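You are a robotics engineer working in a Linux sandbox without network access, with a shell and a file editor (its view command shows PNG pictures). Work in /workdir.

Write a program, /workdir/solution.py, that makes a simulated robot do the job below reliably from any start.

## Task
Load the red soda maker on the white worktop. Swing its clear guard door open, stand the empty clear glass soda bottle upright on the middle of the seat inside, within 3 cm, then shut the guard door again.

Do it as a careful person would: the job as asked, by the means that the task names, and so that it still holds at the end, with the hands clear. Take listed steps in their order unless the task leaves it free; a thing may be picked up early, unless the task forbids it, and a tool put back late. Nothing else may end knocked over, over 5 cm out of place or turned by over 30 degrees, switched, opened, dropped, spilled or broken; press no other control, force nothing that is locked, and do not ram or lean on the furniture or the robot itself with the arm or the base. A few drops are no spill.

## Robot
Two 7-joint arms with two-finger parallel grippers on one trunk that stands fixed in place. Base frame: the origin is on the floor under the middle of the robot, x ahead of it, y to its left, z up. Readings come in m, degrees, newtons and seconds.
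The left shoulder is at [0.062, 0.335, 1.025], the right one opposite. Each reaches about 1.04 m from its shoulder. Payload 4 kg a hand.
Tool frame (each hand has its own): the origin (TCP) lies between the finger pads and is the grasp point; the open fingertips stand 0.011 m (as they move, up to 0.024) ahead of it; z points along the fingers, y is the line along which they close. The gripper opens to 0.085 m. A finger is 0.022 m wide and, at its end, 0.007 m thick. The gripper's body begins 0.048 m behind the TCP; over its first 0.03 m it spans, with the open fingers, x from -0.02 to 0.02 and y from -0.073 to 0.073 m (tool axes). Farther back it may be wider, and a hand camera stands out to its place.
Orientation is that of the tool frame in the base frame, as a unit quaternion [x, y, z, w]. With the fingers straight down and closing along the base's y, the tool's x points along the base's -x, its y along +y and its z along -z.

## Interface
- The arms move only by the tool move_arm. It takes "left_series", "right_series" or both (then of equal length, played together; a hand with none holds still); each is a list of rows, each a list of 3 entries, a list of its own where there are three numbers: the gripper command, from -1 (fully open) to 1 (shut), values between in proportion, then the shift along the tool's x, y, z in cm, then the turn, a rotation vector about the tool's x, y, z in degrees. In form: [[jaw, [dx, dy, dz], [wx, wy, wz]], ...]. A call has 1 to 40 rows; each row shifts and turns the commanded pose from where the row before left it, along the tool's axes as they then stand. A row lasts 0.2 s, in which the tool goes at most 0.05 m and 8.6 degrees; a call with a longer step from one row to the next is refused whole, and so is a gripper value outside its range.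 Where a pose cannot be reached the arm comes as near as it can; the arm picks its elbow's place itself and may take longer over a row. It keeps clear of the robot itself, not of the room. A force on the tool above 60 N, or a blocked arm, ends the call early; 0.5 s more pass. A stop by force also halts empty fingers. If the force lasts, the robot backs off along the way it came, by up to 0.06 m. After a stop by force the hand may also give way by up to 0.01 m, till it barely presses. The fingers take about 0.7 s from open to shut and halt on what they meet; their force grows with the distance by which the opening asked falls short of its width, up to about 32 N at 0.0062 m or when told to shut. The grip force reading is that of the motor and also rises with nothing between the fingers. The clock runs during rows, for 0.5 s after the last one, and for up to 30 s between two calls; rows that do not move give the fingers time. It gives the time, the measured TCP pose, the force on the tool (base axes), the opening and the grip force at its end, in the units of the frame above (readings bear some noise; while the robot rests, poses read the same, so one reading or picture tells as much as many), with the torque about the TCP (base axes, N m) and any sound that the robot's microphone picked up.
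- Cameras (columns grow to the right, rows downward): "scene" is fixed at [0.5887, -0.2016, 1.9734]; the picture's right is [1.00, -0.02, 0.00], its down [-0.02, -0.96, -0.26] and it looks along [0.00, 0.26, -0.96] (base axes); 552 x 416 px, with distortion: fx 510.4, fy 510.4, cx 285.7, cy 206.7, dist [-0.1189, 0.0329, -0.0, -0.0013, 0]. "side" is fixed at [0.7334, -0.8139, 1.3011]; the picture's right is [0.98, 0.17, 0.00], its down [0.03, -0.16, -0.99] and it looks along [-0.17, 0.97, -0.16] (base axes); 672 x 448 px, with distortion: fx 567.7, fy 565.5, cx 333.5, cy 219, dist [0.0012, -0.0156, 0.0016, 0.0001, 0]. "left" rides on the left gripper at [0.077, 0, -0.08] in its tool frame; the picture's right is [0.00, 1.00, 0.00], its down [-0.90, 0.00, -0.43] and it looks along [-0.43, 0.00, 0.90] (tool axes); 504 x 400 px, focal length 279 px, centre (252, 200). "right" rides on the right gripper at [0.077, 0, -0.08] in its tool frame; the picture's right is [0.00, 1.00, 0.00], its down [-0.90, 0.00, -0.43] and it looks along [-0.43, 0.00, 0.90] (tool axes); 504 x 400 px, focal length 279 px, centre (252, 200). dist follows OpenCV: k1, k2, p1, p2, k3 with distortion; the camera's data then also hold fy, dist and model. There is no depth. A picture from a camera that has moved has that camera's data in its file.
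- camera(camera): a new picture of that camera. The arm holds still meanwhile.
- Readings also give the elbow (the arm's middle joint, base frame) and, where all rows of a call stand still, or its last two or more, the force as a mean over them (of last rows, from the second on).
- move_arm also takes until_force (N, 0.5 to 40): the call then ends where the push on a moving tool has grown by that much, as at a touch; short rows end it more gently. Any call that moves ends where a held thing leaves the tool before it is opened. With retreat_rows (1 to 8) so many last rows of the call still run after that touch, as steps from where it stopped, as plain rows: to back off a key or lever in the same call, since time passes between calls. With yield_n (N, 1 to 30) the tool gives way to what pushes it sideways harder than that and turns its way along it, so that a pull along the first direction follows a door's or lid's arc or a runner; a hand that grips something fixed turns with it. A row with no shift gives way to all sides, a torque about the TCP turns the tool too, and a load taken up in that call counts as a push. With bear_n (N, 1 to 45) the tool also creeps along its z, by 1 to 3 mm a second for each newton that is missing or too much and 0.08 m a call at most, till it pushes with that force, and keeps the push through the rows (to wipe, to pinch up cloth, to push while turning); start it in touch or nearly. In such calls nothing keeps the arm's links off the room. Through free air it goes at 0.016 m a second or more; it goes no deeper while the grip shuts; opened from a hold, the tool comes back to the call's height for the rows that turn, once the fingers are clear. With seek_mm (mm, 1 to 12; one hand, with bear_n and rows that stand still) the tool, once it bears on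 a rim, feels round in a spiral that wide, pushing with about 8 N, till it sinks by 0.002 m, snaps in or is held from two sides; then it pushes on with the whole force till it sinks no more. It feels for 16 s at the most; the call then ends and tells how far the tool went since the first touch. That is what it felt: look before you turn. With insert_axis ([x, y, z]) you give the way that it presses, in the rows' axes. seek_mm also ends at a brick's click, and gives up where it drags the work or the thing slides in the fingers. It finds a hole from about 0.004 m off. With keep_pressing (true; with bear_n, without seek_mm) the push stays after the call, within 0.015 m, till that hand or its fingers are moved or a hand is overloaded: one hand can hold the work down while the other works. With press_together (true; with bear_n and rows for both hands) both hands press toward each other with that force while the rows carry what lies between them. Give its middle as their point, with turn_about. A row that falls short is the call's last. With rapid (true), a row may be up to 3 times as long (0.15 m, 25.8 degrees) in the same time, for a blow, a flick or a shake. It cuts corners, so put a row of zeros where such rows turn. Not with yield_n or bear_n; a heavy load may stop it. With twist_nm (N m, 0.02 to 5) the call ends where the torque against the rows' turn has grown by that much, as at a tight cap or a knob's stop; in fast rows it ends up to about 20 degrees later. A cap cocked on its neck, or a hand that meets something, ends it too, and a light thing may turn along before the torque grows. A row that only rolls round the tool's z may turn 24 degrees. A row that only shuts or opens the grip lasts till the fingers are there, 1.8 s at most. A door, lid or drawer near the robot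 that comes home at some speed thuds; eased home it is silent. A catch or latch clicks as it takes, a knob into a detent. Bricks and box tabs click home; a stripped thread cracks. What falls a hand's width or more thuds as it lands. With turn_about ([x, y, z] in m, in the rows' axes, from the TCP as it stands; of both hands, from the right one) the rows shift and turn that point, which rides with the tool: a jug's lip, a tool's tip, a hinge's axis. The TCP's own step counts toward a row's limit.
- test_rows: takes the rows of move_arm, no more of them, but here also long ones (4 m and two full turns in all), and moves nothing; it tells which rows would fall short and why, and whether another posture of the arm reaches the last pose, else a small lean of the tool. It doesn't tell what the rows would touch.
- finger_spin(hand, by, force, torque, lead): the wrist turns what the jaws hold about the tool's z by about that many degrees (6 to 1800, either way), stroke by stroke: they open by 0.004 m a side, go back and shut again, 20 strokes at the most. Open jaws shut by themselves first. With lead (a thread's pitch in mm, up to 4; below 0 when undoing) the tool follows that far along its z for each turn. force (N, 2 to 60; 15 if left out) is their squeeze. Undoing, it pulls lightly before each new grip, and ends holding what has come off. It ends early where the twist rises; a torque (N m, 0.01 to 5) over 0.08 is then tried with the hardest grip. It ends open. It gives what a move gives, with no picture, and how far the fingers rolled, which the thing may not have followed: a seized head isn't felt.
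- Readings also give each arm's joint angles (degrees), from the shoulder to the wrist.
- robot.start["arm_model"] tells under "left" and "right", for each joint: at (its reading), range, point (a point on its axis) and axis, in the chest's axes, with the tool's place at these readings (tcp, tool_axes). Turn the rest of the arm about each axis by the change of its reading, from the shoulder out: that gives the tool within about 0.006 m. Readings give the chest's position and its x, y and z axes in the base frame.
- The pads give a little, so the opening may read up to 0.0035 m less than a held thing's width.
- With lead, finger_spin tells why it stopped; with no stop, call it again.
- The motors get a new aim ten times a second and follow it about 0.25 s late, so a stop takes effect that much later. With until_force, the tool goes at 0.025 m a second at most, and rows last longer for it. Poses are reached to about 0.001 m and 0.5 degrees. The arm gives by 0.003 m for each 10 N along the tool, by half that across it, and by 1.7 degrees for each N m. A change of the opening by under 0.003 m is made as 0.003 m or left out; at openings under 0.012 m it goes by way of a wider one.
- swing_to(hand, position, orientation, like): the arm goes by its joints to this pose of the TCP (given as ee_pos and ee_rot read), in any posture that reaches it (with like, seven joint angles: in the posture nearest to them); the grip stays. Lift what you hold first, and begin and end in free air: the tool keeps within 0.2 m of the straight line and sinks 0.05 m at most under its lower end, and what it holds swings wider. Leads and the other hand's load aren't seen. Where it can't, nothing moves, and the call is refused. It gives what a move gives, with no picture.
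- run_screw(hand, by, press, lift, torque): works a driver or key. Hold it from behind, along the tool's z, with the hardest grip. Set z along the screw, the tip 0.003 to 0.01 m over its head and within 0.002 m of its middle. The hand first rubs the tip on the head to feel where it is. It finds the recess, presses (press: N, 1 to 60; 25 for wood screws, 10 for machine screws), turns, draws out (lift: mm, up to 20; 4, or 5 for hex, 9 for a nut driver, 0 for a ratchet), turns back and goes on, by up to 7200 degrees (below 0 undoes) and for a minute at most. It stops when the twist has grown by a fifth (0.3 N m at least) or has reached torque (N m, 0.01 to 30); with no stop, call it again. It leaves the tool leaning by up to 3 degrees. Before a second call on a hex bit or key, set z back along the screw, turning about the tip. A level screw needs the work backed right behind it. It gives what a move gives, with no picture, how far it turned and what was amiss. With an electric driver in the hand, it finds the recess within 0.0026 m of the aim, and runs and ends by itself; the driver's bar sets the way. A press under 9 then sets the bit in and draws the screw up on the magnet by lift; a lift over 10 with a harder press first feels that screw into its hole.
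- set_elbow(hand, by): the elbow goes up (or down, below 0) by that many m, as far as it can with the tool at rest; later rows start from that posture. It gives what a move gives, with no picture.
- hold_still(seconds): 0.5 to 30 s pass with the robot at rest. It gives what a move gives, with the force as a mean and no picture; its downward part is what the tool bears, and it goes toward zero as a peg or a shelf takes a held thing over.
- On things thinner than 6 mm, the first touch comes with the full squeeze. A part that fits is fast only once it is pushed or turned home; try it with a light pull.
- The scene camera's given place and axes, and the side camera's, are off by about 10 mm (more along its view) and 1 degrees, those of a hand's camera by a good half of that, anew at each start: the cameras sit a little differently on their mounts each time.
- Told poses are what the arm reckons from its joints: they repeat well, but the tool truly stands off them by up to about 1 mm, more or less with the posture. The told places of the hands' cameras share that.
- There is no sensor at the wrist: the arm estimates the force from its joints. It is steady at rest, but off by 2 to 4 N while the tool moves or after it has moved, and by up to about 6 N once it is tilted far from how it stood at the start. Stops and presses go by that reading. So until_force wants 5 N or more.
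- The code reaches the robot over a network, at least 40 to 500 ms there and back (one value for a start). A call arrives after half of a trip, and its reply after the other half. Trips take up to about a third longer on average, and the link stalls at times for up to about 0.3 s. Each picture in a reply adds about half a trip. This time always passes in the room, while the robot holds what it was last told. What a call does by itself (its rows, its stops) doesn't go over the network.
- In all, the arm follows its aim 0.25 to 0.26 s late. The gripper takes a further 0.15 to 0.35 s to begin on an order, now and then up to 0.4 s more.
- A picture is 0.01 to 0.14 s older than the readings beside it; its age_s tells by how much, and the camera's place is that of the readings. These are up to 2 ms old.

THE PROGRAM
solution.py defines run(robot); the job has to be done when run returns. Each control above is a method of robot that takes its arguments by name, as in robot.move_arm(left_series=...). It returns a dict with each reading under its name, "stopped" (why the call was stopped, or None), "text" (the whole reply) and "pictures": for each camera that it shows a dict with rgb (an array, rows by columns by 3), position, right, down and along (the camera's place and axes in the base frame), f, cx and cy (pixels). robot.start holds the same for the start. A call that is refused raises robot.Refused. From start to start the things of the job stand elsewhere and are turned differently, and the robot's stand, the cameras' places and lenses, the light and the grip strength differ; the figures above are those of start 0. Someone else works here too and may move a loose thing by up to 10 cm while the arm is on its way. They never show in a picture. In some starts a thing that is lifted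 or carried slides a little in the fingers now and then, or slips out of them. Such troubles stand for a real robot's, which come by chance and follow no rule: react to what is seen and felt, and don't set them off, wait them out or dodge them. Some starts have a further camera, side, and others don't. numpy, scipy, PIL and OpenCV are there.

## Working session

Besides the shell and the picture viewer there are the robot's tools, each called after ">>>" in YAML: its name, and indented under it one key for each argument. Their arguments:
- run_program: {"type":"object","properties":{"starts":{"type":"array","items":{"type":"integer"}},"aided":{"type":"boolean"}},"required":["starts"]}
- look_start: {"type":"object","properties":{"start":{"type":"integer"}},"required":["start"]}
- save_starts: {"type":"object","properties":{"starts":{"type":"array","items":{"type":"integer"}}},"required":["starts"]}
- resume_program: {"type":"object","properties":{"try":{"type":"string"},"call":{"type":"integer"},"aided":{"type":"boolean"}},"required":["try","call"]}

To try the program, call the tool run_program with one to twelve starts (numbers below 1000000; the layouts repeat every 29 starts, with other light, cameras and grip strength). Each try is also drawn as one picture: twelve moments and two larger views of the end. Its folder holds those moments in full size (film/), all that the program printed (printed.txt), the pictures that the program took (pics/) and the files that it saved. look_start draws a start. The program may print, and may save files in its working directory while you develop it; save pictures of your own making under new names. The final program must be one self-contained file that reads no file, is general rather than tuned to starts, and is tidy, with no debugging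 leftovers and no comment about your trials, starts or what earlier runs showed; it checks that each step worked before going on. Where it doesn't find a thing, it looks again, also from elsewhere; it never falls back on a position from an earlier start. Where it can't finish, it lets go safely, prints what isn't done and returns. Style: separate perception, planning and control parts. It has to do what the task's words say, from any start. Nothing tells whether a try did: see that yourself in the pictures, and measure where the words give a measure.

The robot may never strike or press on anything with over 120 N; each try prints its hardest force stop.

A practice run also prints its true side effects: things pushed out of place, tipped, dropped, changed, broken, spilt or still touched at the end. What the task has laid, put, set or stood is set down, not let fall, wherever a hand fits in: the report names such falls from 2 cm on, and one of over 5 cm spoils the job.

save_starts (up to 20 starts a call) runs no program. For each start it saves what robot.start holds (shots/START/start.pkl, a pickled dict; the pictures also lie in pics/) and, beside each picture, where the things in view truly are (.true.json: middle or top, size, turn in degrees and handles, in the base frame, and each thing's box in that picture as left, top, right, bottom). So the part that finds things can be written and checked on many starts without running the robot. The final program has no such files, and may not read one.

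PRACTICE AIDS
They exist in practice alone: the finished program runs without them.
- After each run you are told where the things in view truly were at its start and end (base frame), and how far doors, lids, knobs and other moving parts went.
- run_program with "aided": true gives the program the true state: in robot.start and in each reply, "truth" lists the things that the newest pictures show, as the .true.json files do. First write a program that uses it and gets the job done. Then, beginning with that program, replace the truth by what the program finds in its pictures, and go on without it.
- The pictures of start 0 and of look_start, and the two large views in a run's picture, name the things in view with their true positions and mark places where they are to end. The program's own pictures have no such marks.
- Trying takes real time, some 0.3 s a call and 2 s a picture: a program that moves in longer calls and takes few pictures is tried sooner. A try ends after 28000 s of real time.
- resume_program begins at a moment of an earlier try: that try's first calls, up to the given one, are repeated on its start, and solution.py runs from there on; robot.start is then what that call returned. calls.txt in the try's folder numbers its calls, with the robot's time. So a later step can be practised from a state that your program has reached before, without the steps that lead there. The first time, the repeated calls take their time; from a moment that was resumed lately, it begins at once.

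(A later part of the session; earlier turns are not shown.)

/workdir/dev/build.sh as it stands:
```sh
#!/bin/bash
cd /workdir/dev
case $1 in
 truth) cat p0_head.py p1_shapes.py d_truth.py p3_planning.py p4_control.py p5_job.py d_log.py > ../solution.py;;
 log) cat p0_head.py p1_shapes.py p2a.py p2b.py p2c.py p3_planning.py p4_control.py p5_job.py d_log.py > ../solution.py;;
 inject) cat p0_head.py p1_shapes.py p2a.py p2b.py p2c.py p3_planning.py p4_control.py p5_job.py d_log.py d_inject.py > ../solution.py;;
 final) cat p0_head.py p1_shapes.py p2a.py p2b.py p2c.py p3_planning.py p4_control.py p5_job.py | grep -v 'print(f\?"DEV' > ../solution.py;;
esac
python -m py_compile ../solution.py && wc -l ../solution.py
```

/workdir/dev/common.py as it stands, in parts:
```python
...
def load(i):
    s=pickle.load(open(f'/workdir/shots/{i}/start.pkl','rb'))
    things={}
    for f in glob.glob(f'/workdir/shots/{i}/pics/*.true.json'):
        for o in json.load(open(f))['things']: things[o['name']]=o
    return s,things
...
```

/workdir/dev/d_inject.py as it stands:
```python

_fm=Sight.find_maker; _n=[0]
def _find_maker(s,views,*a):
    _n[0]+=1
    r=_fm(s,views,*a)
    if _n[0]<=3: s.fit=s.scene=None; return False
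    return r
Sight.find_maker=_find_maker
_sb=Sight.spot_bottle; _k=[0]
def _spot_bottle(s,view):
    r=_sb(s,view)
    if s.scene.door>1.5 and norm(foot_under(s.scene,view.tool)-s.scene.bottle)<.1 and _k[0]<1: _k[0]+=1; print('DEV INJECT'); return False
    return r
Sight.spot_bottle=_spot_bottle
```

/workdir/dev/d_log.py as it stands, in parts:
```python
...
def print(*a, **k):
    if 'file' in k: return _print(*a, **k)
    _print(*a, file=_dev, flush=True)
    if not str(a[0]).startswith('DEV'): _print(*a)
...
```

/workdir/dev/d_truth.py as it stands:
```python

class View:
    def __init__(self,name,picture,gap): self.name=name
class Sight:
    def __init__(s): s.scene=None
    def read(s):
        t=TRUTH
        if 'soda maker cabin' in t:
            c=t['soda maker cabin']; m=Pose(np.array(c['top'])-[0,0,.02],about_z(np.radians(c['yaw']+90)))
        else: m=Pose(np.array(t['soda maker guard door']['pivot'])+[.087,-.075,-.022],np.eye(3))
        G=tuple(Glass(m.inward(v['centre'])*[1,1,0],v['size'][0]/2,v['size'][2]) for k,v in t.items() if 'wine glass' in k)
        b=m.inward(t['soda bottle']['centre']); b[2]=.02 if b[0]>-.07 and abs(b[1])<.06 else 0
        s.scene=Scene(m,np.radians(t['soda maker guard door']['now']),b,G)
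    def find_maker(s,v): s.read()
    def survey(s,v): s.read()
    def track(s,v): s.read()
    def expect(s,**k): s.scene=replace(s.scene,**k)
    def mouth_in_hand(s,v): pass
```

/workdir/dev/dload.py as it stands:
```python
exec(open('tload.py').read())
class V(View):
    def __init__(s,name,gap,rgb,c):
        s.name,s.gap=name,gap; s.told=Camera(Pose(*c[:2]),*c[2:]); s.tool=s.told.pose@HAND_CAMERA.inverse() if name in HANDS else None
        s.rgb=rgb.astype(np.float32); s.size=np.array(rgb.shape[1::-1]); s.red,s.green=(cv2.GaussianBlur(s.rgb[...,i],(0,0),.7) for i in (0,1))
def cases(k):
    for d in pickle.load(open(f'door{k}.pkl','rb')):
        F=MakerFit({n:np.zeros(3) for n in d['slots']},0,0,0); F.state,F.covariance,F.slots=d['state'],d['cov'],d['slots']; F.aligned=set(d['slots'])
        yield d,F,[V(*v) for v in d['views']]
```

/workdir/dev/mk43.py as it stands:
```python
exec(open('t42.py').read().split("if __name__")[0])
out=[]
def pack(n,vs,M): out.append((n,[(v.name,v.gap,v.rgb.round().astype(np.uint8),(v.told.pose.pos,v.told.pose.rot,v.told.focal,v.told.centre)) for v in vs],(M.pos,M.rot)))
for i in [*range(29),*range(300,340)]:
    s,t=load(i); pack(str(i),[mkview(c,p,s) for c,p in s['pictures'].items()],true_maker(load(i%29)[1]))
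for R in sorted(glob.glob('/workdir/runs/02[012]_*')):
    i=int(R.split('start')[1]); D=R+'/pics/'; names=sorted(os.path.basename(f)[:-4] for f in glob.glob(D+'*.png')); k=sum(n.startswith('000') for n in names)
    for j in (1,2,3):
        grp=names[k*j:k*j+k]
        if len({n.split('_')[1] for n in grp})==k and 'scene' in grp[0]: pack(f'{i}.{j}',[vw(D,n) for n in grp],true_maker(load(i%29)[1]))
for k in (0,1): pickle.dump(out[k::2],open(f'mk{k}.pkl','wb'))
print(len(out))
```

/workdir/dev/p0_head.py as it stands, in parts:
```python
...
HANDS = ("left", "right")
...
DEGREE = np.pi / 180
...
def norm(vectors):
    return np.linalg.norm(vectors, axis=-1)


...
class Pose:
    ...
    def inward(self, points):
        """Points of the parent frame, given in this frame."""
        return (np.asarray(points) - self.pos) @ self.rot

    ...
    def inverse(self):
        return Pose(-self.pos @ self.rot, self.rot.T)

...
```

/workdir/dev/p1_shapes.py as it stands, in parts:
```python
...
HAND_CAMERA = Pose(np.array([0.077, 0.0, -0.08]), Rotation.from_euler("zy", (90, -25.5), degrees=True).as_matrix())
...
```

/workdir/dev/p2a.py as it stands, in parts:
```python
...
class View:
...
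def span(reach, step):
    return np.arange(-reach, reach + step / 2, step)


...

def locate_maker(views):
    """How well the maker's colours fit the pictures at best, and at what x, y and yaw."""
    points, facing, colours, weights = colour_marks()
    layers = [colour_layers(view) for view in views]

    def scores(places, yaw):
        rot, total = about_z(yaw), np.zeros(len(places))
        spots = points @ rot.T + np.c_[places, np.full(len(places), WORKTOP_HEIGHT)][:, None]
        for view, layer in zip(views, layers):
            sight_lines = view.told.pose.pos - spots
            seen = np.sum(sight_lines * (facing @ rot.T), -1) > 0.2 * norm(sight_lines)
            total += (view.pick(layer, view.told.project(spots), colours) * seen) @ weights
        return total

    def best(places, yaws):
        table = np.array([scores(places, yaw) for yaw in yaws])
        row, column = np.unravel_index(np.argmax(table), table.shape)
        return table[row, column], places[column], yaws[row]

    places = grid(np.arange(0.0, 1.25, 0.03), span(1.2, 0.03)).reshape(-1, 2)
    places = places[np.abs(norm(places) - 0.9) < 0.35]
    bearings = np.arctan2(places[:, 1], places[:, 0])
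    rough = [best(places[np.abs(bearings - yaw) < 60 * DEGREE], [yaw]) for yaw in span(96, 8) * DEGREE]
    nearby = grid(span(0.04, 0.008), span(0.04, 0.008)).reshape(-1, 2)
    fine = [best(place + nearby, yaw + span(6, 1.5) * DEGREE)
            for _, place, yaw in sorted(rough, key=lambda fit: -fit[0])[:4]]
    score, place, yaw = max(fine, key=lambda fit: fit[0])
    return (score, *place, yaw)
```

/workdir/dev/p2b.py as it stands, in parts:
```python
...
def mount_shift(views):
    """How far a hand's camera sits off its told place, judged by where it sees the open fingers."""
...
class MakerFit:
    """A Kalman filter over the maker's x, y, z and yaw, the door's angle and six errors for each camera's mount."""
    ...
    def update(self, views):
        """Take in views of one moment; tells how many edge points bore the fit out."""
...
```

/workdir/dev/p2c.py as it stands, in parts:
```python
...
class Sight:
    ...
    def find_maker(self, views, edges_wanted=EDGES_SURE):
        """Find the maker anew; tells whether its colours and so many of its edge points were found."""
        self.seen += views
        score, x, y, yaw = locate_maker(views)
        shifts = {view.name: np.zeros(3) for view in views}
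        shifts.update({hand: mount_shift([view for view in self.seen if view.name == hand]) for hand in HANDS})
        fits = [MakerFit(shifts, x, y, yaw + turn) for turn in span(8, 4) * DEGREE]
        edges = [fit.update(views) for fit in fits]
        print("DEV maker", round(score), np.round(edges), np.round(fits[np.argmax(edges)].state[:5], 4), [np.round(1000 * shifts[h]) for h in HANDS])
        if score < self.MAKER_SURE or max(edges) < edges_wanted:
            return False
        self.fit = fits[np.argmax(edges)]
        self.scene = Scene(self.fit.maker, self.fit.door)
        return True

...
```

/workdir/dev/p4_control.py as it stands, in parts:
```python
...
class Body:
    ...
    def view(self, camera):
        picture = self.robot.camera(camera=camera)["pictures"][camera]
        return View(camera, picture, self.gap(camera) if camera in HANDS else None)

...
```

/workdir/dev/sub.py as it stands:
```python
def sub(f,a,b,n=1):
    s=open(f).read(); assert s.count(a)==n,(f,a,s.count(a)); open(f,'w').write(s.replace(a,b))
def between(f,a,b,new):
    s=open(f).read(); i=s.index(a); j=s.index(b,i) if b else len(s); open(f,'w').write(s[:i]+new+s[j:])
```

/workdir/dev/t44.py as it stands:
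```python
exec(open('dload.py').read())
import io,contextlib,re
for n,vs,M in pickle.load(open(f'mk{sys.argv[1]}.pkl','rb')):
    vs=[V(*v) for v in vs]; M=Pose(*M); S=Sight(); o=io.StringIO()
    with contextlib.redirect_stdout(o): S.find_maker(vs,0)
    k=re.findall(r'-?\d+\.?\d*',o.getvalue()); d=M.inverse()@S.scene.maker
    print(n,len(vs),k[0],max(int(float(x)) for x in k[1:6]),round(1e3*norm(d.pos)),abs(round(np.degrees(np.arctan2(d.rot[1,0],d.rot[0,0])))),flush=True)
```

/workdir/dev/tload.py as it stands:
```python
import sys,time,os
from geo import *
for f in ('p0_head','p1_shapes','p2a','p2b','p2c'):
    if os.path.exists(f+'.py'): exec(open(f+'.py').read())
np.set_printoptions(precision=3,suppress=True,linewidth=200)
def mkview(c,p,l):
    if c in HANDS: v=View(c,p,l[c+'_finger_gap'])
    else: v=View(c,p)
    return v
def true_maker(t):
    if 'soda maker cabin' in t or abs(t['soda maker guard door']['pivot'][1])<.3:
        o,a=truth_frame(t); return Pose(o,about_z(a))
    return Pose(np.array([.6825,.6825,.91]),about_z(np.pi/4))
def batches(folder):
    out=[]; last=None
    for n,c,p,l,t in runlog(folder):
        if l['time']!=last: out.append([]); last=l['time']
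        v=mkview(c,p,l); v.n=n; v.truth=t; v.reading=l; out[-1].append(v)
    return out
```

```bash
cd /workdir/dev; sed -i "s#glob.glob('/workdir/runs/02\[012\]_\*')#glob.glob('/workdir/runs/02[0125]_*')#; s/for j in (1,2,3):/for j in (1,2,3,4,5):/; s/pack(f'{i}.{j}'/pack(f'{R[14:17]}_{i}.{j}'/" mk43.py; python mk43.py; cp p2a.py p2a.bak2; cp p2c.py p2c.bak2; cat > e58.py <<'EOF'
exec(open('sub.py').read())
sub('p2a.py','''    """How well the maker's colours fit the pictures at best, and at what x, y and yaw."""''','''    """The few distinct x, y and yaw at which the maker's colours fit the pictures best, each with its score."""''')
sub('p2a.py','def locate_maker(views):','def locate_maker(views, count=4):')
between('p2a.py','''    fine = [best(place''',None,'''    fine = [best(place + nearby, yaw + span(4.5, 1.5) * DEGREE)
            for _, place, yaw in sorted(rough, key=lambda fit: -fit[0])[:12]]
    found = []
    for score, place, yaw in sorted(fine, key=lambda fit: -fit[0]):
        if all(norm(place - (x, y)) > 0.03 or abs(yaw - other) > 10 * DEGREE for _, x, y, other in found):
            found.append((score, *place, yaw))
    return found[:count]
''')
between('p2c.py','        score, x, y, yaw = locate_maker(views)','        self.fit = fits','''        guesses = [guess for score, *guess in locate_maker(views) if score > self.MAKER_SURE]
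        shifts = {view.name: np.zeros(3) for view in views}
        shifts.update({hand: mount_shift([view for view in self.seen if view.name == hand]) for hand in HANDS})
        fits = [MakerFit(shifts, x, y, yaw + turn) for x, y, yaw in guesses for turn in span(8, 4) * DEGREE]
        edges = [fit.update(views) for fit in fits]
        print("DEV maker", len(guesses), np.round(np.reshape(edges, (-1, 5)).max(0)), np.round(fits[np.argmax(edges)].state[:5], 4), np.round(np.reshape(edges, (-1, 5)).max(1)))
        if max(edges, default=0) < edges_wanted:
            return False
''')
EOF
python e58.py; sed -i 's/print(n,len(vs),k\[0\]/print(n,len(vs),k[0]/; s/,flush=True)/,"/".join(x[:-1] for x in k[11:]),flush=True)/' t44.py
cat > r44.sh <<'EOF'
export OMP_NUM_THREADS=1 OPENBLAS_NUM_THREADS=1
python t44.py 0 > o0.txt & python t44.py 1 > o1.txt; wait; cat o0.txt o1.txt > o44.txt; sort -k4 -n o44.txt | head -12 | tr '\n' ';'; echo; echo; sort -k5 -n o44.txt | tail -10 | tr '\n' ';'; echo; echo; sort -k6 -n o44.txt | tail -5 | tr '\n' ';'; wc -l o44.txt
EOF
time bash r44.sh
```

```text
168
Still running in the background as job /tmp/bash_jobs.1000/57e4efb88479 (pid 8199).sed: -e expression #1, char 67: unknown option to 's'
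```

```bash
cat /tmp/bash_jobs.1000/57e4efb88479/stdout /tmp/bash_jobs.1000/57e4efb88479/stderr; cd /workdir/dev; grep -E "221|311|206|317|337" o44.txt | tr '\n' ';'
```

```text
168
28 3 4 192 6 0;022_221.1 3 4 196 2 0;025_221.1 3 4 196 2 0;021_206.1 3 4 200 5 0;337 3 4 203 4 0;022_215.1 3 4 240 4 0;311 3 4 243 7 1;025_311.1 3 4 248 7 1;020_125.1 3 4 258 4 0;12 4 4 258 8 0;7 4 4 258 15 1;331 4 4 259 1 0;

306 4 4 270 10 0;025_311.4 3 4 355 11 1;335 4 4 412 11 0;022_218.1 4 4 286 13 0;025_218.1 4 4 286 13 0;025_218.4 4 4 497 13 1;320 4 4 327 13 1;025_248.2 3 4 321 15 1;7 4 4 258 15 1;2 4 4 334 17 1;

6 4 4 364 2 1;7 4 4 258 15 1;321 4 4 309 5 2;326 4 4 312 5 2;020_129.1 4 4 387 7 3;168 o44.txt
sed: -e expression #1, char 67: unknown option to 's'

real	11m8.804s
user	21m35.013s
sys	0m9.393s
309 4 4 311 2 0;311 3 4 243 7 1;317 3 4 291 4 0;337 3 4 203 4 0;021_206.2 3 4 381 4 1;022_221.1 3 4 196 2 0;022_221.3 3 4 360 8 0;025_221.1 3 4 196 2 0;025_221.3 3 4 428 5 0;025_221.5 3 4 383 5 0;025_311.2 3 4 431 9 1;025_311.4 3 4 355 11 1;021_204.1 4 3 337 9 0;021_206.1 3 4 200 5 0;021_206.3 3 4 400 6 1;022_221.2 3 4 318 5 0;025_221.2 3 4 321 2 1;025_221.4 3 4 440 7 1;025_311.1 3 4 248 7 1;025_311.3 3 4 549 7 1;025_311.5 3 4 466 2 1;
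```

```bash
cd /workdir/dev; ./build.sh final; cp ../solution.py final_v2.py; grep -c DEV ../solution.py; awk 'length>120{print FILENAME": "FNR": "length}' ../solution.py; diff final_v1.py final_v2.py | grep '^>' | cut -c3-
```

```text
1547 ../solution.py
0
    mark([-0.48], np.linspace(-0.28, 0.35, 8), [0.0], (1, 0, 0.3), NOT_WHITE, 0.7)
    return marks[:, :3], marks[:, 3:6] / norm(marks[:, 3:6])[:, None], marks[:, 6].astype(int), marks[:, 7]
def locate_maker(views, count=4):
    """The few distinct x, y and yaw at which the maker's colours fit the pictures best, each with its score."""
            sight_lines = view.told.pose.pos - spots
            seen = np.sum(sight_lines * (facing @ rot.T), -1) > 0.2 * norm(sight_lines)
    fine = [best(place + nearby, yaw + span(4.5, 1.5) * DEGREE)
            for _, place, yaw in sorted(rough, key=lambda fit: -fit[0])[:12]]
    found = []
    for score, place, yaw in sorted(fine, key=lambda fit: -fit[0]):
        if all(norm(place - (x, y)) > 0.03 or abs(yaw - other) > 10 * DEGREE for _, x, y, other in found):
            found.append((score, *place, yaw))
    return found[:count]
    MAKER_SURE, EDGES_SURE, EDGES_ENOUGH = 25, 200, 100
    def find_maker(self, views, edges_wanted=EDGES_SURE):
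        """Find the maker anew; tells whether its colours and so many of its edge points were found."""
        guesses = [guess for score, *guess in locate_maker(views) if score > self.MAKER_SURE]
        fits = [MakerFit(shifts, x, y, yaw + turn) for x, y, yaw in guesses for turn in span(8, 4) * DEGREE]
        if max(edges, default=0) < edges_wanted:
        reach = [grip.backed(0.10, 0.08), grip.backed(0.025, 0.05), grip]    # over the bottle's top till the last
        self.dark_places, self.blind_yaws = cycle((DOORWAY, SEAT_FRONT)), []
        """Look for the maker, and raise the hands' cameras a little more each time that it is not made out."""
        for edges_wanted in (Sight.EDGES_SURE,) * 3 + (Sight.EDGES_ENOUGH,):
            if self.sight.find_maker(self.body.views(), edges_wanted):
                return
        raise Trouble("the soda maker is not in sight")
        self.move_bottle(*self.begin_at_bottle(clearing_moves(self.scene)))
            start = self.begin_at_bottle(loading_moves(self.scene))
            start = self.begin_at_bottle(clearing_moves(self.scene))
    def begin_at_bottle(self, moves):
        """Begin one of the moves, rather not from a side from which the bottle could not be made out."""
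        return self.begin([(cost + self.blind_yaws.count(move.first_yaw), move) for cost, move in moves])

            close = norm(foot_under(self.scene, view.tool) - planned) < 0.1
            seen = (close or not on_seat(planned)) and self.sight.spot_bottle(view)
            if close and not seen:
                self.blind_yaws.append(move.first_yaw)
                raise Trouble("the bottle is not seen where it was")
```

>>> run_program:
  starts: [224,225,226,227,228,229,230,231,232,233,234,235]

```text
start 224: the program ran to its end; ended at 328 s after 169 calls; force stops 0; side effects: none; picture: runs/026_start224/film.png
truly, at the start (base frame, m): soda maker guard door middle [0.883, -0.007, 1.16], turned to 0.0 degrees (shut 0.0, open 110.0); soda bottle middle [0.835, -0.158, 1.035], turned -90.0 degrees; soda maker cabin top [0.965, 0.0, 0.93], turned -90.0 degrees; spotted white wine glass middle [0.71, 0.22, 1.007], turned 143.0 degrees
truly, at the end (base frame, m): soda maker guard door middle [0.883, -0.007, 1.16], turned to 0.0 degrees (shut 0.0, open 110.0); soda bottle middle [0.95, -0.003, 1.055], turned -91.0 degrees
truly, parts that move: soda maker guard door turns from 0 (shut) to 110 (open) degrees: 0 at the start, 0 to 107.3 on the way, 0 at the end; soda maker gas key slides from 0 (shut) to 3 (open) mm: -0 at the start, -0 to -0 on the way, -0 at the end; soda maker clamp lever turns from 0 (shut) to 85 (open) degrees: 0 at the start, 0 to 0 on the way, 0 at the end; polishing mop turns from 0 (shut) to 360 (open) degrees: 0 at the start, 0 to 0 on the way, 0 at the end; soda maker head slides from 0 (shut) to 179 (open) mm: 0 at the start, 0 to 0 on the way, 0 at the end; gas cylinder valve turns from 0 (shut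) to 90 (open) degrees: 0 at the start, 0 to 0 on the way, 0 at the end; glass polisher power switch turns from 0 (shut) to 70 (open) degrees: 0 at the start, 0 to 0 on the way, 0 at the end
Looking again: the right arm was stopped (stopped in row 5 (right hand): the held thing left the tool; the commanded pose is now the measured one).

start 225: the program ran to its end; ended at 441 s after 225 calls; force stops 0; side effects: none; picture: runs/026_start225/film.png
truly, at the start (base frame, m): soda maker guard door middle [0.833, -0.007, 1.16], turned to 0.0 degrees (shut 0.0, open 110.0); soda bottle middle [0.623, 0.113, 1.035], turned -89.0 degrees; soda maker cabin top [0.915, 0.0, 0.93], turned -90.0 degrees; spotted white wine glass middle [0.703, 0.22, 1.007], turned 143.0 degrees
truly, at the end (base frame, m): soda maker guard door middle [0.833, -0.007, 1.16], turned to 0.0 degrees (shut 0.0, open 110.0); soda bottle middle [0.901, -0.003, 1.055], turned -89.0 degrees
truly, parts that move: soda maker guard door turns from 0 (shut) to 110 (open) degrees: 0 at the start, 0 to 105.4 on the way, 0 at the end; soda maker gas key slides from 0 (shut) to 3 (open) mm: -0 at the start, -0 to -0 on the way, -0 at the end; soda maker clamp lever turns from 0 (shut) to 85 (open) degrees: 0 at the start, 0 to 0 on the way, 0 at the end; soda maker head slides from 0 (shut) to 179 (open) mm: 0 at the start, 0 to 0 on the way, 0 at the end; polishing mop turns from 0 (shut) to 360 (open) degrees: 0 at the start, 0 to 0 on the way, 0 at the end; glass polisher power switch turns from 0 (shut) to 70 (open) degrees: 0 at the start, 0 to 0 on the way, 0 at the end; gas cylinder valve turns from 0 (shut) to 90 (open) degrees: 0 at the start, 0 to 0 on the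 way, 0 at the end; left bar cupboard door turns from 0 (shut) to 108 (open) degrees: 0 at the start, 0 to 0 on the way, 0 at the end
Looking again: the left arm was stopped (stopped in row 5 (left hand): the held thing left the tool; the commanded pose is now the measured one).

start 226: the program ran to its end; ended at 266 s after 140 calls; force stops 0; side effects: none; picture: runs/026_start226/film.png
truly, at the start (base frame, m): soda maker guard door middle [0.833, -0.057, 1.16], turned to 0.0 degrees (shut 0.0, open 110.0); soda bottle middle [0.563, -0.103, 1.035], turned 169.0 degrees; soda maker cabin top [0.915, -0.05, 0.93], turned -90.0 degrees; spotted white wine glass middle [0.625, 0.115, 1.007], turned 143.0 degrees; spotted red wine glass middle [0.625, 0.245, 1.017], turned 15.0 degrees
truly, at the end (base frame, m): soda maker guard door middle [0.833, -0.057, 1.16], turned to 0.0 degrees (shut 0.0, open 110.0); soda bottle middle [0.907, -0.053, 1.055], turned -161.0 degrees
truly, parts that move: soda maker guard door turns from 0 (shut) to 110 (open) degrees: 0 at the start, 0 to 105.6 on the way, 0 at the end; soda maker gas key slides from 0 (shut) to 3 (open) mm: -0 at the start, -0 to -0 on the way, -0 at the end; soda maker clamp lever turns from 0 (shut) to 85 (open) degrees: 0 at the start, 0 to 0 on the way, 0 at the end; polishing mop turns from 0 (shut) to 360 (open) degrees: 0 at the start, 0 to 0 on the way, 0 at the end; soda maker head slides from 0 (shut) to 179 (open) mm: 0 at the start, 0 to 0 on the way, 0 at the end; glass polisher power switch turns from 0 (shut) to 70 (open) degrees: 0 at the start, 0 to 0 on the way, 0 at the end; gas cylinder valve turns from 0 (shut) to 90 (open) degrees: 0 at the start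, 0 to 0 on the way, 0 at the end

start 227: the program ran to its end; ended at 339 s after 180 calls; force stops 0; side effects: none; picture: runs/026_start227/film.png
truly, at the start (base frame, m): soda maker guard door middle [0.833, -0.057, 1.16], turned to 0.0 degrees (shut 0.0, open 110.0); soda bottle middle [0.618, -0.247, 1.035], turned 95.0 degrees; soda maker cabin top [0.915, -0.05, 0.93], turned -90.0 degrees; spotted white wine glass middle [0.625, 0.13, 1.007], turned 143.0 degrees; spotted red wine glass middle [0.625, 0.26, 1.017], turned 15.0 degrees
truly, at the end (base frame, m): soda maker guard door middle [0.833, -0.057, 1.16], turned to 0.0 degrees (shut 0.0, open 110.0); soda bottle middle [0.902, -0.053, 1.055], turned 110.0 degrees
truly, parts that move: soda maker guard door turns from 0 (shut) to 110 (open) degrees: 0 at the start, 0 to 105.2 on the way, 0 at the end; soda maker gas key slides from 0 (shut) to 3 (open) mm: -0 at the start, -0 to -0 on the way, -0 at the end; soda maker clamp lever turns from 0 (shut) to 85 (open) degrees: 0 at the start, 0 to 0 on the way, 0 at the end; polishing mop turns from 0 (shut) to 360 (open) degrees: 0 at the start, 0 to 0 on the way, 0 at the end; glass polisher power switch turns from 0 (shut) to 70 (open) degrees: 0 at the start, 0 to 0 on the way, 0 at the end; soda maker head slides from 0 (shut) to 179 (open) mm: 0 at the start, 0 to 0 on the way, 0 at the end; gas cylinder valve turns from 0 (shut) to 90 (open) degrees: 0 at the start, 0 to 0 on the way, 0 at the end
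Looking again: the left arm was stopped (stopped in row 5 (left hand): the held thing left the tool; the commanded pose is now the measured one).

start 228: the program ran to its end; ended at 337 s after 170 calls; force stops 0; side effects: none; picture: runs/026_start228/film.png
truly, at the start (base frame, m): soda maker guard door middle [0.833, -0.007, 1.16], turned to 0.0 degrees (shut 0.0, open 110.0); soda bottle middle [0.513, 0.057, 1.035], turned -75.0 degrees; soda maker cabin top [0.915, 0.0, 0.93], turned -90.0 degrees; spotted white wine glass middle [0.582, 0.22, 1.007], turned 143.0 degrees; spotted red wine glass middle [0.582, 0.35, 1.017], turned 15.0 degrees
truly, at the end (base frame, m): soda maker guard door middle [0.833, -0.007, 1.16], turned to 0.0 degrees (shut 0.0, open 110.0); soda bottle middle [0.902, -0.003, 1.055], turned -108.0 degrees; spotted red wine glass middle [0.582, 0.35, 1.017], turned 15.0 degrees
truly, parts that move: soda maker guard door turns from 0 (shut) to 110 (open) degrees: 0 at the start, 0 to 106.9 on the way, 0 at the end; soda maker gas key slides from 0 (shut) to 3 (open) mm: -0 at the start, -0 to -0 on the way, -0 at the end; soda maker clamp lever turns from 0 (shut) to 85 (open) degrees: 0 at the start, 0 to 0 on the way, 0 at the end; polishing mop turns from 0 (shut) to 360 (open) degrees: 0 at the start, 0 to 0 on the way, 0 at the end; glass polisher power switch turns from 0 (shut) to 70 (open) degrees: 0 at the start, 0 to 0 on the way, 0 at the end; soda maker head slides from 0 (shut) to 179 (open) mm: 0 at the start, 0 to 0 on the way, 0 at the end; gas cylinder valve turns from 0 (shut) to 90 (open) degrees: 0 at the start, 0 to 0 on the way, 0 at the end
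Looking again: the right arm was stopped (stopped in row 5 (right hand): the held thing left the tool; the commanded pose is now the measured one).

start 229: the program ran to its end; ended at 244 s after 132 calls; force stops 0; side effects: none; picture: runs/026_start229/film.png
truly, at the start (base frame, m): soda maker guard door middle [0.833, -0.007, 1.16], turned to 0.0 degrees (shut 0.0, open 110.0); soda bottle middle [0.621, -0.049, 1.035], turned 172.0 degrees; soda maker cabin top [0.915, 0.0, 0.93], turned -90.0 degrees; spotted white wine glass middle [0.625, 0.276, 1.007], turned 143.0 degrees; spotted red wine glass middle [0.625, 0.406, 1.017], turned 15.0 degrees
truly, at the end (base frame, m): soda maker guard door middle [0.833, -0.007, 1.16], turned to 0.0 degrees (shut 0.0, open 110.0); soda bottle middle [0.906, -0.003, 1.055], turned 152.0 degrees
truly, parts that move: soda maker guard door turns from 0 (shut) to 110 (open) degrees: 0 at the start, 0 to 106.4 on the way, 0 at the end; soda maker gas key slides from 0 (shut) to 3 (open) mm: -0 at the start, -0 to -0 on the way, -0 at the end; soda maker clamp lever turns from 0 (shut) to 85 (open) degrees: 0 at the start, 0 to 0 on the way, 0 at the end; gas cylinder valve turns from 0 (shut) to 90 (open) degrees: 0 at the start, 0 to 0 on the way, 0 at the end; polishing mop turns from 0 (shut) to 360 (open) degrees: 0 at the start, 0 to 0 on the way, 0 at the end; glass polisher power switch turns from 0 (shut) to 70 (open) degrees: 0 at the start, 0 to 0 on the way, 0 at the end; soda maker head slides from 0 (shut) to 179 (open) mm: 0 at the start, 0 to 0 on the way, 0 at the end; left bar cupboard door turns from 0 (shut) to 108 (open) degrees: 0 at the start, 0 to 0 on the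 way, 0 at the end

start 230: the program ran to its end; ended at 445 s after 207 calls; force stops 0; side effects: none; picture: runs/026_start230/film.png
truly, at the start (base frame, m): soda maker guard door middle [0.883, 0.043, 1.16], turned to 0.0 degrees (shut 0.0, open 110.0); soda bottle middle [0.648, -0.18, 1.035], turned -163.0 degrees; soda maker cabin top [0.965, 0.05, 0.93], turned -90.0 degrees; spotted white wine glass middle [0.675, 0.191, 1.007], turned 143.0 degrees; spotted red wine glass middle [0.675, 0.321, 1.017], turned 15.0 degrees
truly, at the end (base frame, m): soda maker guard door middle [0.883, 0.043, 1.16], turned to 0.0 degrees (shut 0.0, open 110.0); soda bottle middle [0.955, 0.047, 1.055], turned -137.0 degrees
truly, parts that move: soda maker guard door turns from 0 (shut) to 110 (open) degrees: 0 at the start, 0 to 105.8 on the way, 0 at the end; soda maker gas key slides from 0 (shut) to 3 (open) mm: -0 at the start, -0 to -0 on the way, -0 at the end; soda maker clamp lever turns from 0 (shut) to 85 (open) degrees: 0 at the start, 0 to 0 on the way, 0 at the end; polishing mop turns from 0 (shut) to 360 (open) degrees: 0 at the start, 0 to 0 on the way, 0 at the end; soda maker head slides from 0 (shut) to 179 (open) mm: 0 at the start, 0 to 0 on the way, 0 at the end; gas cylinder valve turns from 0 (shut) to 90 (open) degrees: 0 at the start, 0 to 0 on the way, 0 at the end; glass polisher power switch turns from 0 (shut) to 70 (open) degrees: 0 at the start, 0 to 0 on the way, 0 at the end
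Looking again: the left arm was stopped (stopped in row 5 (left hand): the held thing left the tool; the commanded pose is now the measured one).
Looking again: the left arm was stopped (stopped in row 5 (left hand): the held thing left the tool; the commanded pose is now the measured one).

start 231: the program ran to its end; ended at 290 s after 125 calls; force stops 0; side effects: none; picture: runs/026_start231/film.png
truly, at the start (base frame, m): soda maker guard door middle [0.883, -0.007, 1.16], turned to 0.0 degrees (shut 0.0, open 110.0); soda bottle middle [0.732, -0.142, 1.035], turned -10.0 degrees; soda maker cabin top [0.965, 0.0, 0.93], turned -90.0 degrees
truly, at the end (base frame, m): soda maker guard door middle [0.883, -0.007, 1.16], turned to 0.0 degrees (shut 0.0, open 110.0); soda bottle middle [0.951, -0.001, 1.055], turned -10.0 degrees
truly, parts that move: soda maker guard door turns from 0 (shut) to 110 (open) degrees: 0 at the start, 0 to 105.5 on the way, 0 at the end; soda maker gas key slides from 0 (shut) to 3 (open) mm: -0 at the start, -0 to -0 on the way, -0 at the end; soda maker clamp lever turns from 0 (shut) to 85 (open) degrees: 0 at the start, 0 to 0 on the way, 0 at the end; polishing mop turns from 0 (shut) to 360 (open) degrees: 0 at the start, 0 to 0 on the way, 0 at the end; soda maker head slides from 0 (shut) to 179 (open) mm: 0 at the start, 0 to 0 on the way, 0 at the end; glass polisher power switch turns from 0 (shut) to 70 (open) degrees: 0 at the start, 0 to 0 on the way, 0 at the end; gas cylinder valve turns from 0 (shut) to 90 (open) degrees: 0 at the start, 0 to 0 on the way, 0 at the end; left bar cupboard door turns from 0 (shut) to 108 (open) degrees: 0 at the start, 0 to 0 on the way, 0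 at the end

start 232: the program ran to its end; ended at 249 s after 135 calls; force stops 0; side effects: none; picture: runs/026_start232/film.png
truly, at the start (base frame, m): soda maker guard door middle [0.833, -0.007, 1.16], turned to 0.0 degrees (shut 0.0, open 110.0); soda bottle middle [0.63, -0.111, 1.035], turned 89.0 degrees; soda maker cabin top [0.915, 0.0, 0.93], turned -90.0 degrees; spotted white wine glass middle [0.549, 0.22, 1.007], turned 143.0 degrees; spotted red wine glass middle [0.549, 0.35, 1.017], turned 15.0 degrees
truly, at the end (base frame, m): soda maker guard door middle [0.833, -0.007, 1.16], turned to 0.0 degrees (shut 0.0, open 110.0); soda bottle middle [0.902, -0.001, 1.055], turned 89.0 degrees; spotted red wine glass middle [0.549, 0.35, 1.017], turned 15.0 degrees
truly, parts that move: soda maker guard door turns from 0 (shut) to 110 (open) degrees: 0 at the start, 0 to 104.9 on the way, 0 at the end; soda maker gas key slides from 0 (shut) to 3 (open) mm: -0 at the start, -0 to -0 on the way, -0 at the end; soda maker clamp lever turns from 0 (shut) to 85 (open) degrees: 0 at the start, 0 to 0 on the way, 0 at the end; soda maker head slides from 0 (shut) to 179 (open) mm: 0 at the start, 0 to 0 on the way, 0 at the end; gas cylinder valve turns from 0 (shut) to 90 (open) degrees: 0 at the start, 0 to 0 on the way, 0 at the end; polishing mop turns from 0 (shut) to 360 (open) degrees: 0 at the start, 0 to 0 on the way, 0 at the end; glass polisher power switch turns from 0 (shut) to 70 (open) degrees: 0 at the start, 0 to 0 on the way, 0 at the end

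start 233: the program ran to its end; ended at 261 s after 131 calls; force stops 0; side effects: none; picture: runs/026_start233/film.png
truly, at the start (base frame, m): soda maker guard door middle [0.883, -0.057, 1.16], turned to 0.0 degrees (shut 0.0, open 110.0); soda bottle middle [0.714, -0.122, 1.035], turned -80.0 degrees; soda maker cabin top [0.965, -0.05, 0.93], turned -90.0 degrees; spotted red wine glass middle [0.675, 0.165, 1.017], turned 15.0 degrees; spotted white wine glass middle [0.675, 0.035, 1.007], turned 143.0 degrees
truly, at the end (base frame, m): soda maker guard door middle [0.883, -0.057, 1.16], turned to 0.0 degrees (shut 0.0, open 110.0); soda bottle middle [0.954, -0.053, 1.055], turned -80.0 degrees
truly, parts that move: soda maker guard door turns from 0 (shut) to 110 (open) degrees: 0 at the start, 0 to 106.2 on the way, 0 at the end; soda maker gas key slides from 0 (shut) to 3 (open) mm: -0 at the start, -0 to -0 on the way, -0 at the end; soda maker clamp lever turns from 0 (shut) to 85 (open) degrees: 0 at the start, 0 to 0 on the way, 0 at the end; soda maker head slides from 0 (shut) to 179 (open) mm: 0 at the start, 0 to 0 on the way, 0 at the end; polishing mop turns from 0 (shut) to 360 (open) degrees: 0 at the start, 0 to 0 on the way, 0 at the end; glass polisher power switch turns from 0 (shut) to 70 (open) degrees: 0 at the start, 0 to 0 on the way, 0 at the end; gas cylinder valve turns from 0 (shut) to 90 (open) degrees: 0 at the start, 0 to 0 on the way, 0 at the end

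start 234: the program ran to its end; ended at 283 s after 133 calls; force stops 0; side effects: none; picture: runs/026_start234/film.png
truly, at the start (base frame, m): soda maker guard door middle [0.833, -0.007, 1.16], turned to 0.0 degrees (shut 0.0, open 110.0); soda bottle middle [0.649, -0.082, 1.035], turned -97.0 degrees; soda maker cabin top [0.915, 0.0, 0.93], turned -90.0 degrees; spotted white wine glass middle [0.684, 0.22, 1.007], turned 143.0 degrees
truly, at the end (base frame, m): soda maker guard door middle [0.833, -0.007, 1.16], turned to 0.0 degrees (shut 0.0, open 110.0); soda bottle middle [0.903, -0.001, 1.055], turned -98.0 degrees
truly, parts that move: soda maker guard door turns from 0 (shut) to 110 (open) degrees: 0 at the start, 0 to 106.3 on the way, 0 at the end; soda maker gas key slides from 0 (shut) to 3 (open) mm: -0 at the start, -0 to -0 on the way, -0 at the end; soda maker clamp lever turns from 0 (shut) to 85 (open) degrees: 0 at the start, 0 to 0 on the way, 0 at the end; polishing mop turns from 0 (shut) to 360 (open) degrees: 0 at the start, 0 to 0 on the way, 0 at the end; glass polisher power switch turns from 0 (shut) to 70 (open) degrees: 0 at the start, 0 to 0 on the way, 0 at the end; soda maker head slides from 0 (shut) to 179 (open) mm: 0 at the start, 0 to 0 on the way, 0 at the end; gas cylinder valve turns from 0 (shut) to 90 (open) degrees: 0 at the start, 0 to 0 on the way, 0 at the end

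start 235: the program ran to its end; ended at 530 s after 277 calls; force stops 0; side effects: none; picture: runs/026_start235/film.png
truly, at the start (base frame, m): soda maker guard door middle [0.833, -0.007, 1.16], turned to 0.0 degrees (shut 0.0, open 110.0); soda bottle middle [0.773, 0.117, 1.035], turned 168.0 degrees; soda maker cabin top [0.915, 0.0, 0.93], turned -90.0 degrees; spotted white wine glass middle [0.625, 0.271, 1.007], turned 143.0 degrees; spotted red wine glass middle [0.625, 0.401, 1.017], turned 15.0 degrees
truly, at the end (base frame, m): soda maker guard door middle [0.833, -0.007, 1.16], turned to 0.0 degrees (shut 0.0, open 110.0); soda bottle middle [0.9, -0.002, 1.055], turned 175.0 degrees
truly, parts that move: soda maker guard door turns from 0 (shut) to 110 (open) degrees: 0 at the start, 0 to 107.5 on the way, 0 at the end; soda maker gas key slides from 0 (shut) to 3 (open) mm: -0 at the start, -0 to -0 on the way, -0 at the end; soda maker clamp lever turns from 0 (shut) to 85 (open) degrees: 0 at the start, 0 to 0 on the way, 0 at the end; soda maker head slides from 0 (shut) to 179 (open) mm: 0 at the start, 0 to 0 on the way, 0 at the end; gas cylinder valve turns from 0 (shut) to 90 (open) degrees: 0 at the start, 0 to 0 on the way, 0 at the end; polishing mop turns from 0 (shut) to 360 (open) degrees: 0 at the start, 0 to 0 on the way, 0 at the end; glass polisher power switch turns from 0 (shut) to 70 (open) degrees: 0 at the start, 0 to 0 on the way, 0 at the end
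Looking again: the left arm was stopped (stopped in row 5 (left hand): the held thing left the tool; the commanded pose is now the measured one).
Looking again: the left arm was stopped (stopped in row 5 (left hand): the held thing left the tool; the commanded pose is now the measured one).
```

```bash
cd /workdir/dev; cat > t45.py <<'EOF'
exec(open('dload.py').read())
import json,glob
for R in sorted(glob.glob('/workdir/runs/02[26]_*')):
    i=int(R.split('start')[1]); b=np.array(load(i%29)[1]['soda bottle']['centre']); slip=open(R+'/printed.txt').read().count('left the tool')
    best=None
    for f in sorted(glob.glob(R+'/pics/*_left.json')+glob.glob(R+'/pics/*_right.json')):
        p=json.load(open(f)); rot=Rotation.from_matrix(np.array([p[a] for a in ('right','down','along')]).T).as_matrix(); T=Pose(np.array(p['position']),rot)@HAND_CAMERA.inverse()
        if T.pos[2]<1.165 and norm((T.pos-b)[:2])<.03:
            if best is None: best=T
            else: best=T; break
    d=best.inward([*b[:2],best.pos[2]])
    print(R[14:17],i,'slips',slip,'z %.4f ahead %.1f side %.1f pitch %.0f'%(best.pos[2],d[2]*1e3,d[1]*1e3,-np.degrees(np.arcsin(best.rot[2,2]))))
EOF
python t45.py
```

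```text
022 212 slips 0 z 1.1521 ahead 14.7 side -1.3 pitch 10
022 213 slips 0 z 1.1491 ahead 20.3 side 2.9 pitch 10
022 214 slips 1 z 1.1488 ahead 13.7 side 2.3 pitch 10
022 215 slips 0 z 1.1526 ahead 17.1 side -1.1 pitch 10
022 216 slips 0 z 1.1534 ahead 13.6 side 0.6 pitch 10
022 217 slips 0 z 1.1506 ahead 15.0 side -1.7 pitch 10
022 218 slips 0 z 1.1513 ahead 11.9 side 3.5 pitch 10
022 219 slips 0 z 1.1530 ahead 16.7 side -1.2 pitch 10
022 220 slips 0 z 1.1517 ahead 19.9 side 2.1 pitch 16
022 221 slips 0 z 1.1491 ahead 12.9 side -2.4 pitch 10
022 222 slips 0 z 1.1523 ahead 17.1 side 0.9 pitch 10
022 223 slips 0 z 1.1508 ahead 16.9 side -2.6 pitch 10
026 224 slips 1 z 1.1512 ahead 15.2 side -1.8 pitch 10
026 225 slips 1 z 1.1491 ahead 17.8 side 3.4 pitch 10
026 226 slips 0 z 1.1536 ahead 19.3 side 0.0 pitch 10
026 227 slips 1 z 1.1515 ahead 18.0 side -2.3 pitch 10
026 228 slips 1 z 1.1522 ahead 13.1 side 0.6 pitch 9
026 229 slips 0 z 1.1538 ahead 18.9 side -2.1 pitch 10
026 230 slips 2 z 1.1498 ahead 13.9 side -1.4 pitch 10
026 231 slips 0 z 1.1515 ahead 15.3 side -1.6 pitch 10
026 232 slips 0 z 1.1503 ahead 15.8 side 1.8 pitch 10
026 233 slips 0 z 1.1520 ahead 16.1 side -2.4 pitch 10
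026 234 slips 0 z 1.1529 ahead 16.5 side 2.8 pitch 10
026 235 slips 2 z 1.1496 ahead 14.5 side 1.5 pitch 10
```

View /workdir/runs/026_start235/film.png

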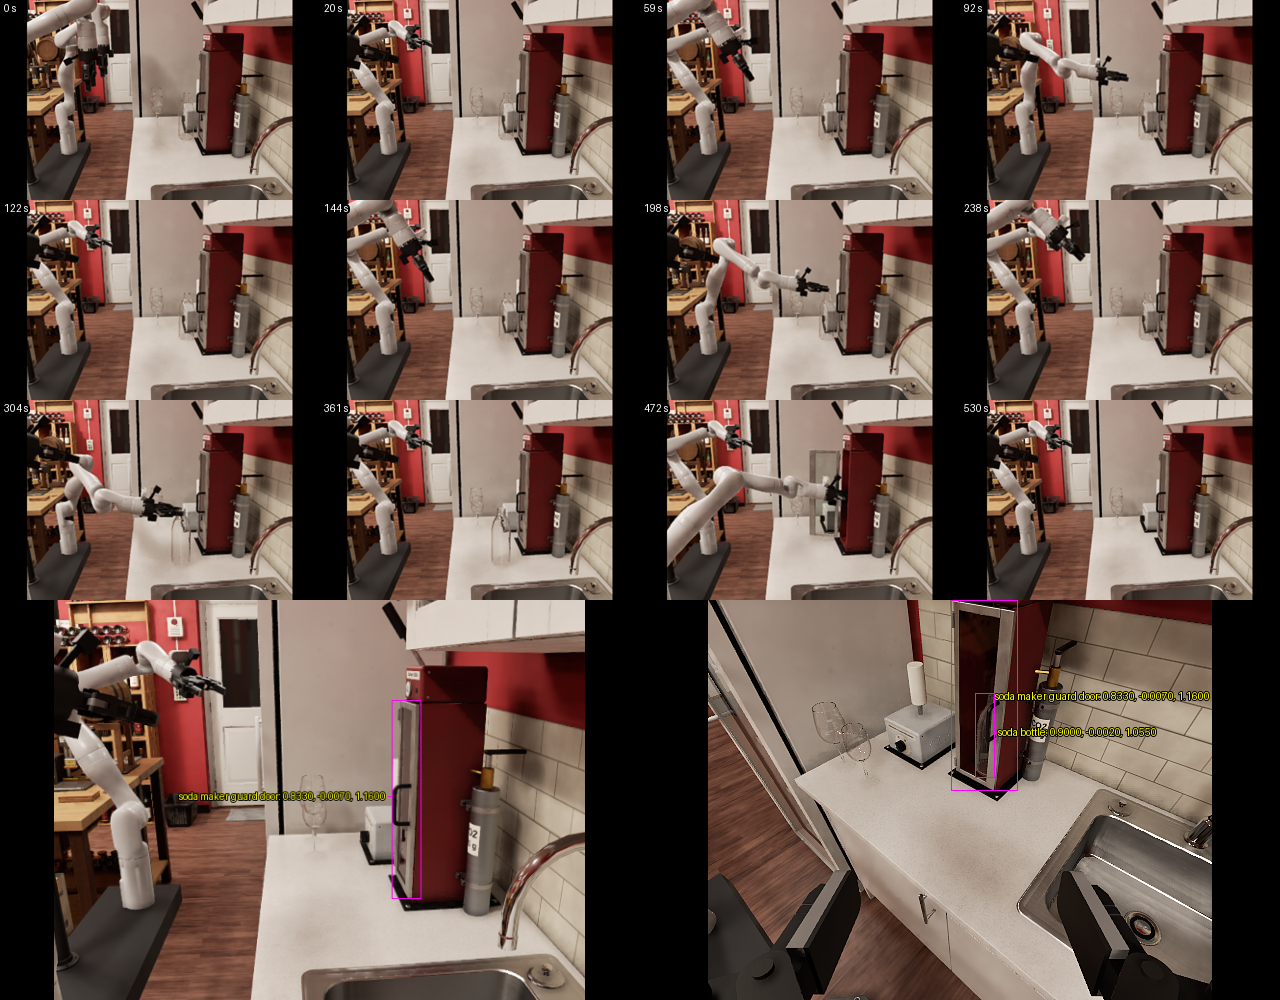

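```bash
cd /workdir && cmp solution.py dev/final_v2.py && echo same && wc -l solution.py && python3 -m py_compile solution.py && grep -nE "open\(|\.save|imwrite|truth|pickle|DEV|np\.load" solution.py; grep -nE "#" solution.py | head -60
```

```text
same
1547 solution.py
73:# ------------------------------------------------------------------ shapes
83:# Boxes are (low corner, high corner, shade); those of the door are measured from the hinge.
104:# Solids that the robot keeps clear of are (low corner, high corner, margin).
110:    ((-0.45, -1.50, -0.91), (0.20, 0.47, 0.00), 0.005),    # counter
111:    ((0.178, -1.50, 0.00), (0.60, 0.60, 1.60), 0.015),     # back wall
112:    ((-0.50, 0.466, -0.91), (0.20, 1.10, 1.40), 0.015),    # tall cabinet
113:    ((-0.19, -1.50, 0.55), (0.18, -0.08, 1.40), 0.015),    # wall cupboards
114:    ((-0.22, -0.08, 0.58), (0.18, 0.15, 0.80), 0.015),     # clamp lever
115:    ((-0.14, 0.18, 0.00), (0.08, 0.38, 0.14), 0.008),      # glass polisher
116:    ((-0.06, 0.24, 0.14), (0.03, 0.32, 0.30), 0.008),      # its mop
117:    ((0.05, -0.17, 0.00), (0.13, -0.075, 0.40), 0.010),    # gas cylinder
118:    ((-0.18, -0.62, 0.00), (0.15, -0.42, 0.32), 0.015),    # tap
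207:# ------------------------------------------------------------------ perception
271:# Finding the maker by its colours
347:# Fitting the maker, its door and the cameras' mounts to the edges in the pictures
527:# Finding glassware by the dark lines of its outline
602:# Finding the bottle's mouth, which shows as a thick dark ring from close by
697:        candidates[0].append((UP, self.BOTTLE_SURE))    # the bottle may not be on the worktop at all
749:# ------------------------------------------------------------------ planning
753:NECK_AHEAD = 0.014        # the knuckles are wider than the cabin, so the neck goes near the fingertips
756:CARRY_HEIGHT = SEAT_HEIGHT + 0.016    # low, yet over the seat's edge should the bottle slide a little
760:          SEAT_FRONT + 0.005 * UP, SEAT_SPOT + 0.005 * UP)    # the last stretch is low, to pass under the gas tube
908:        reach = [grip.backed(0.10, 0.08), grip.backed(0.025, 0.05), grip]    # over the bottle's top till the last
1176:# ------------------------------------------------------------------ control
1269:# ------------------------------------------------------------------ the job
1324:    # Looking
1372:    # Getting about
1424:    # The door
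1463:    # The bottle
```

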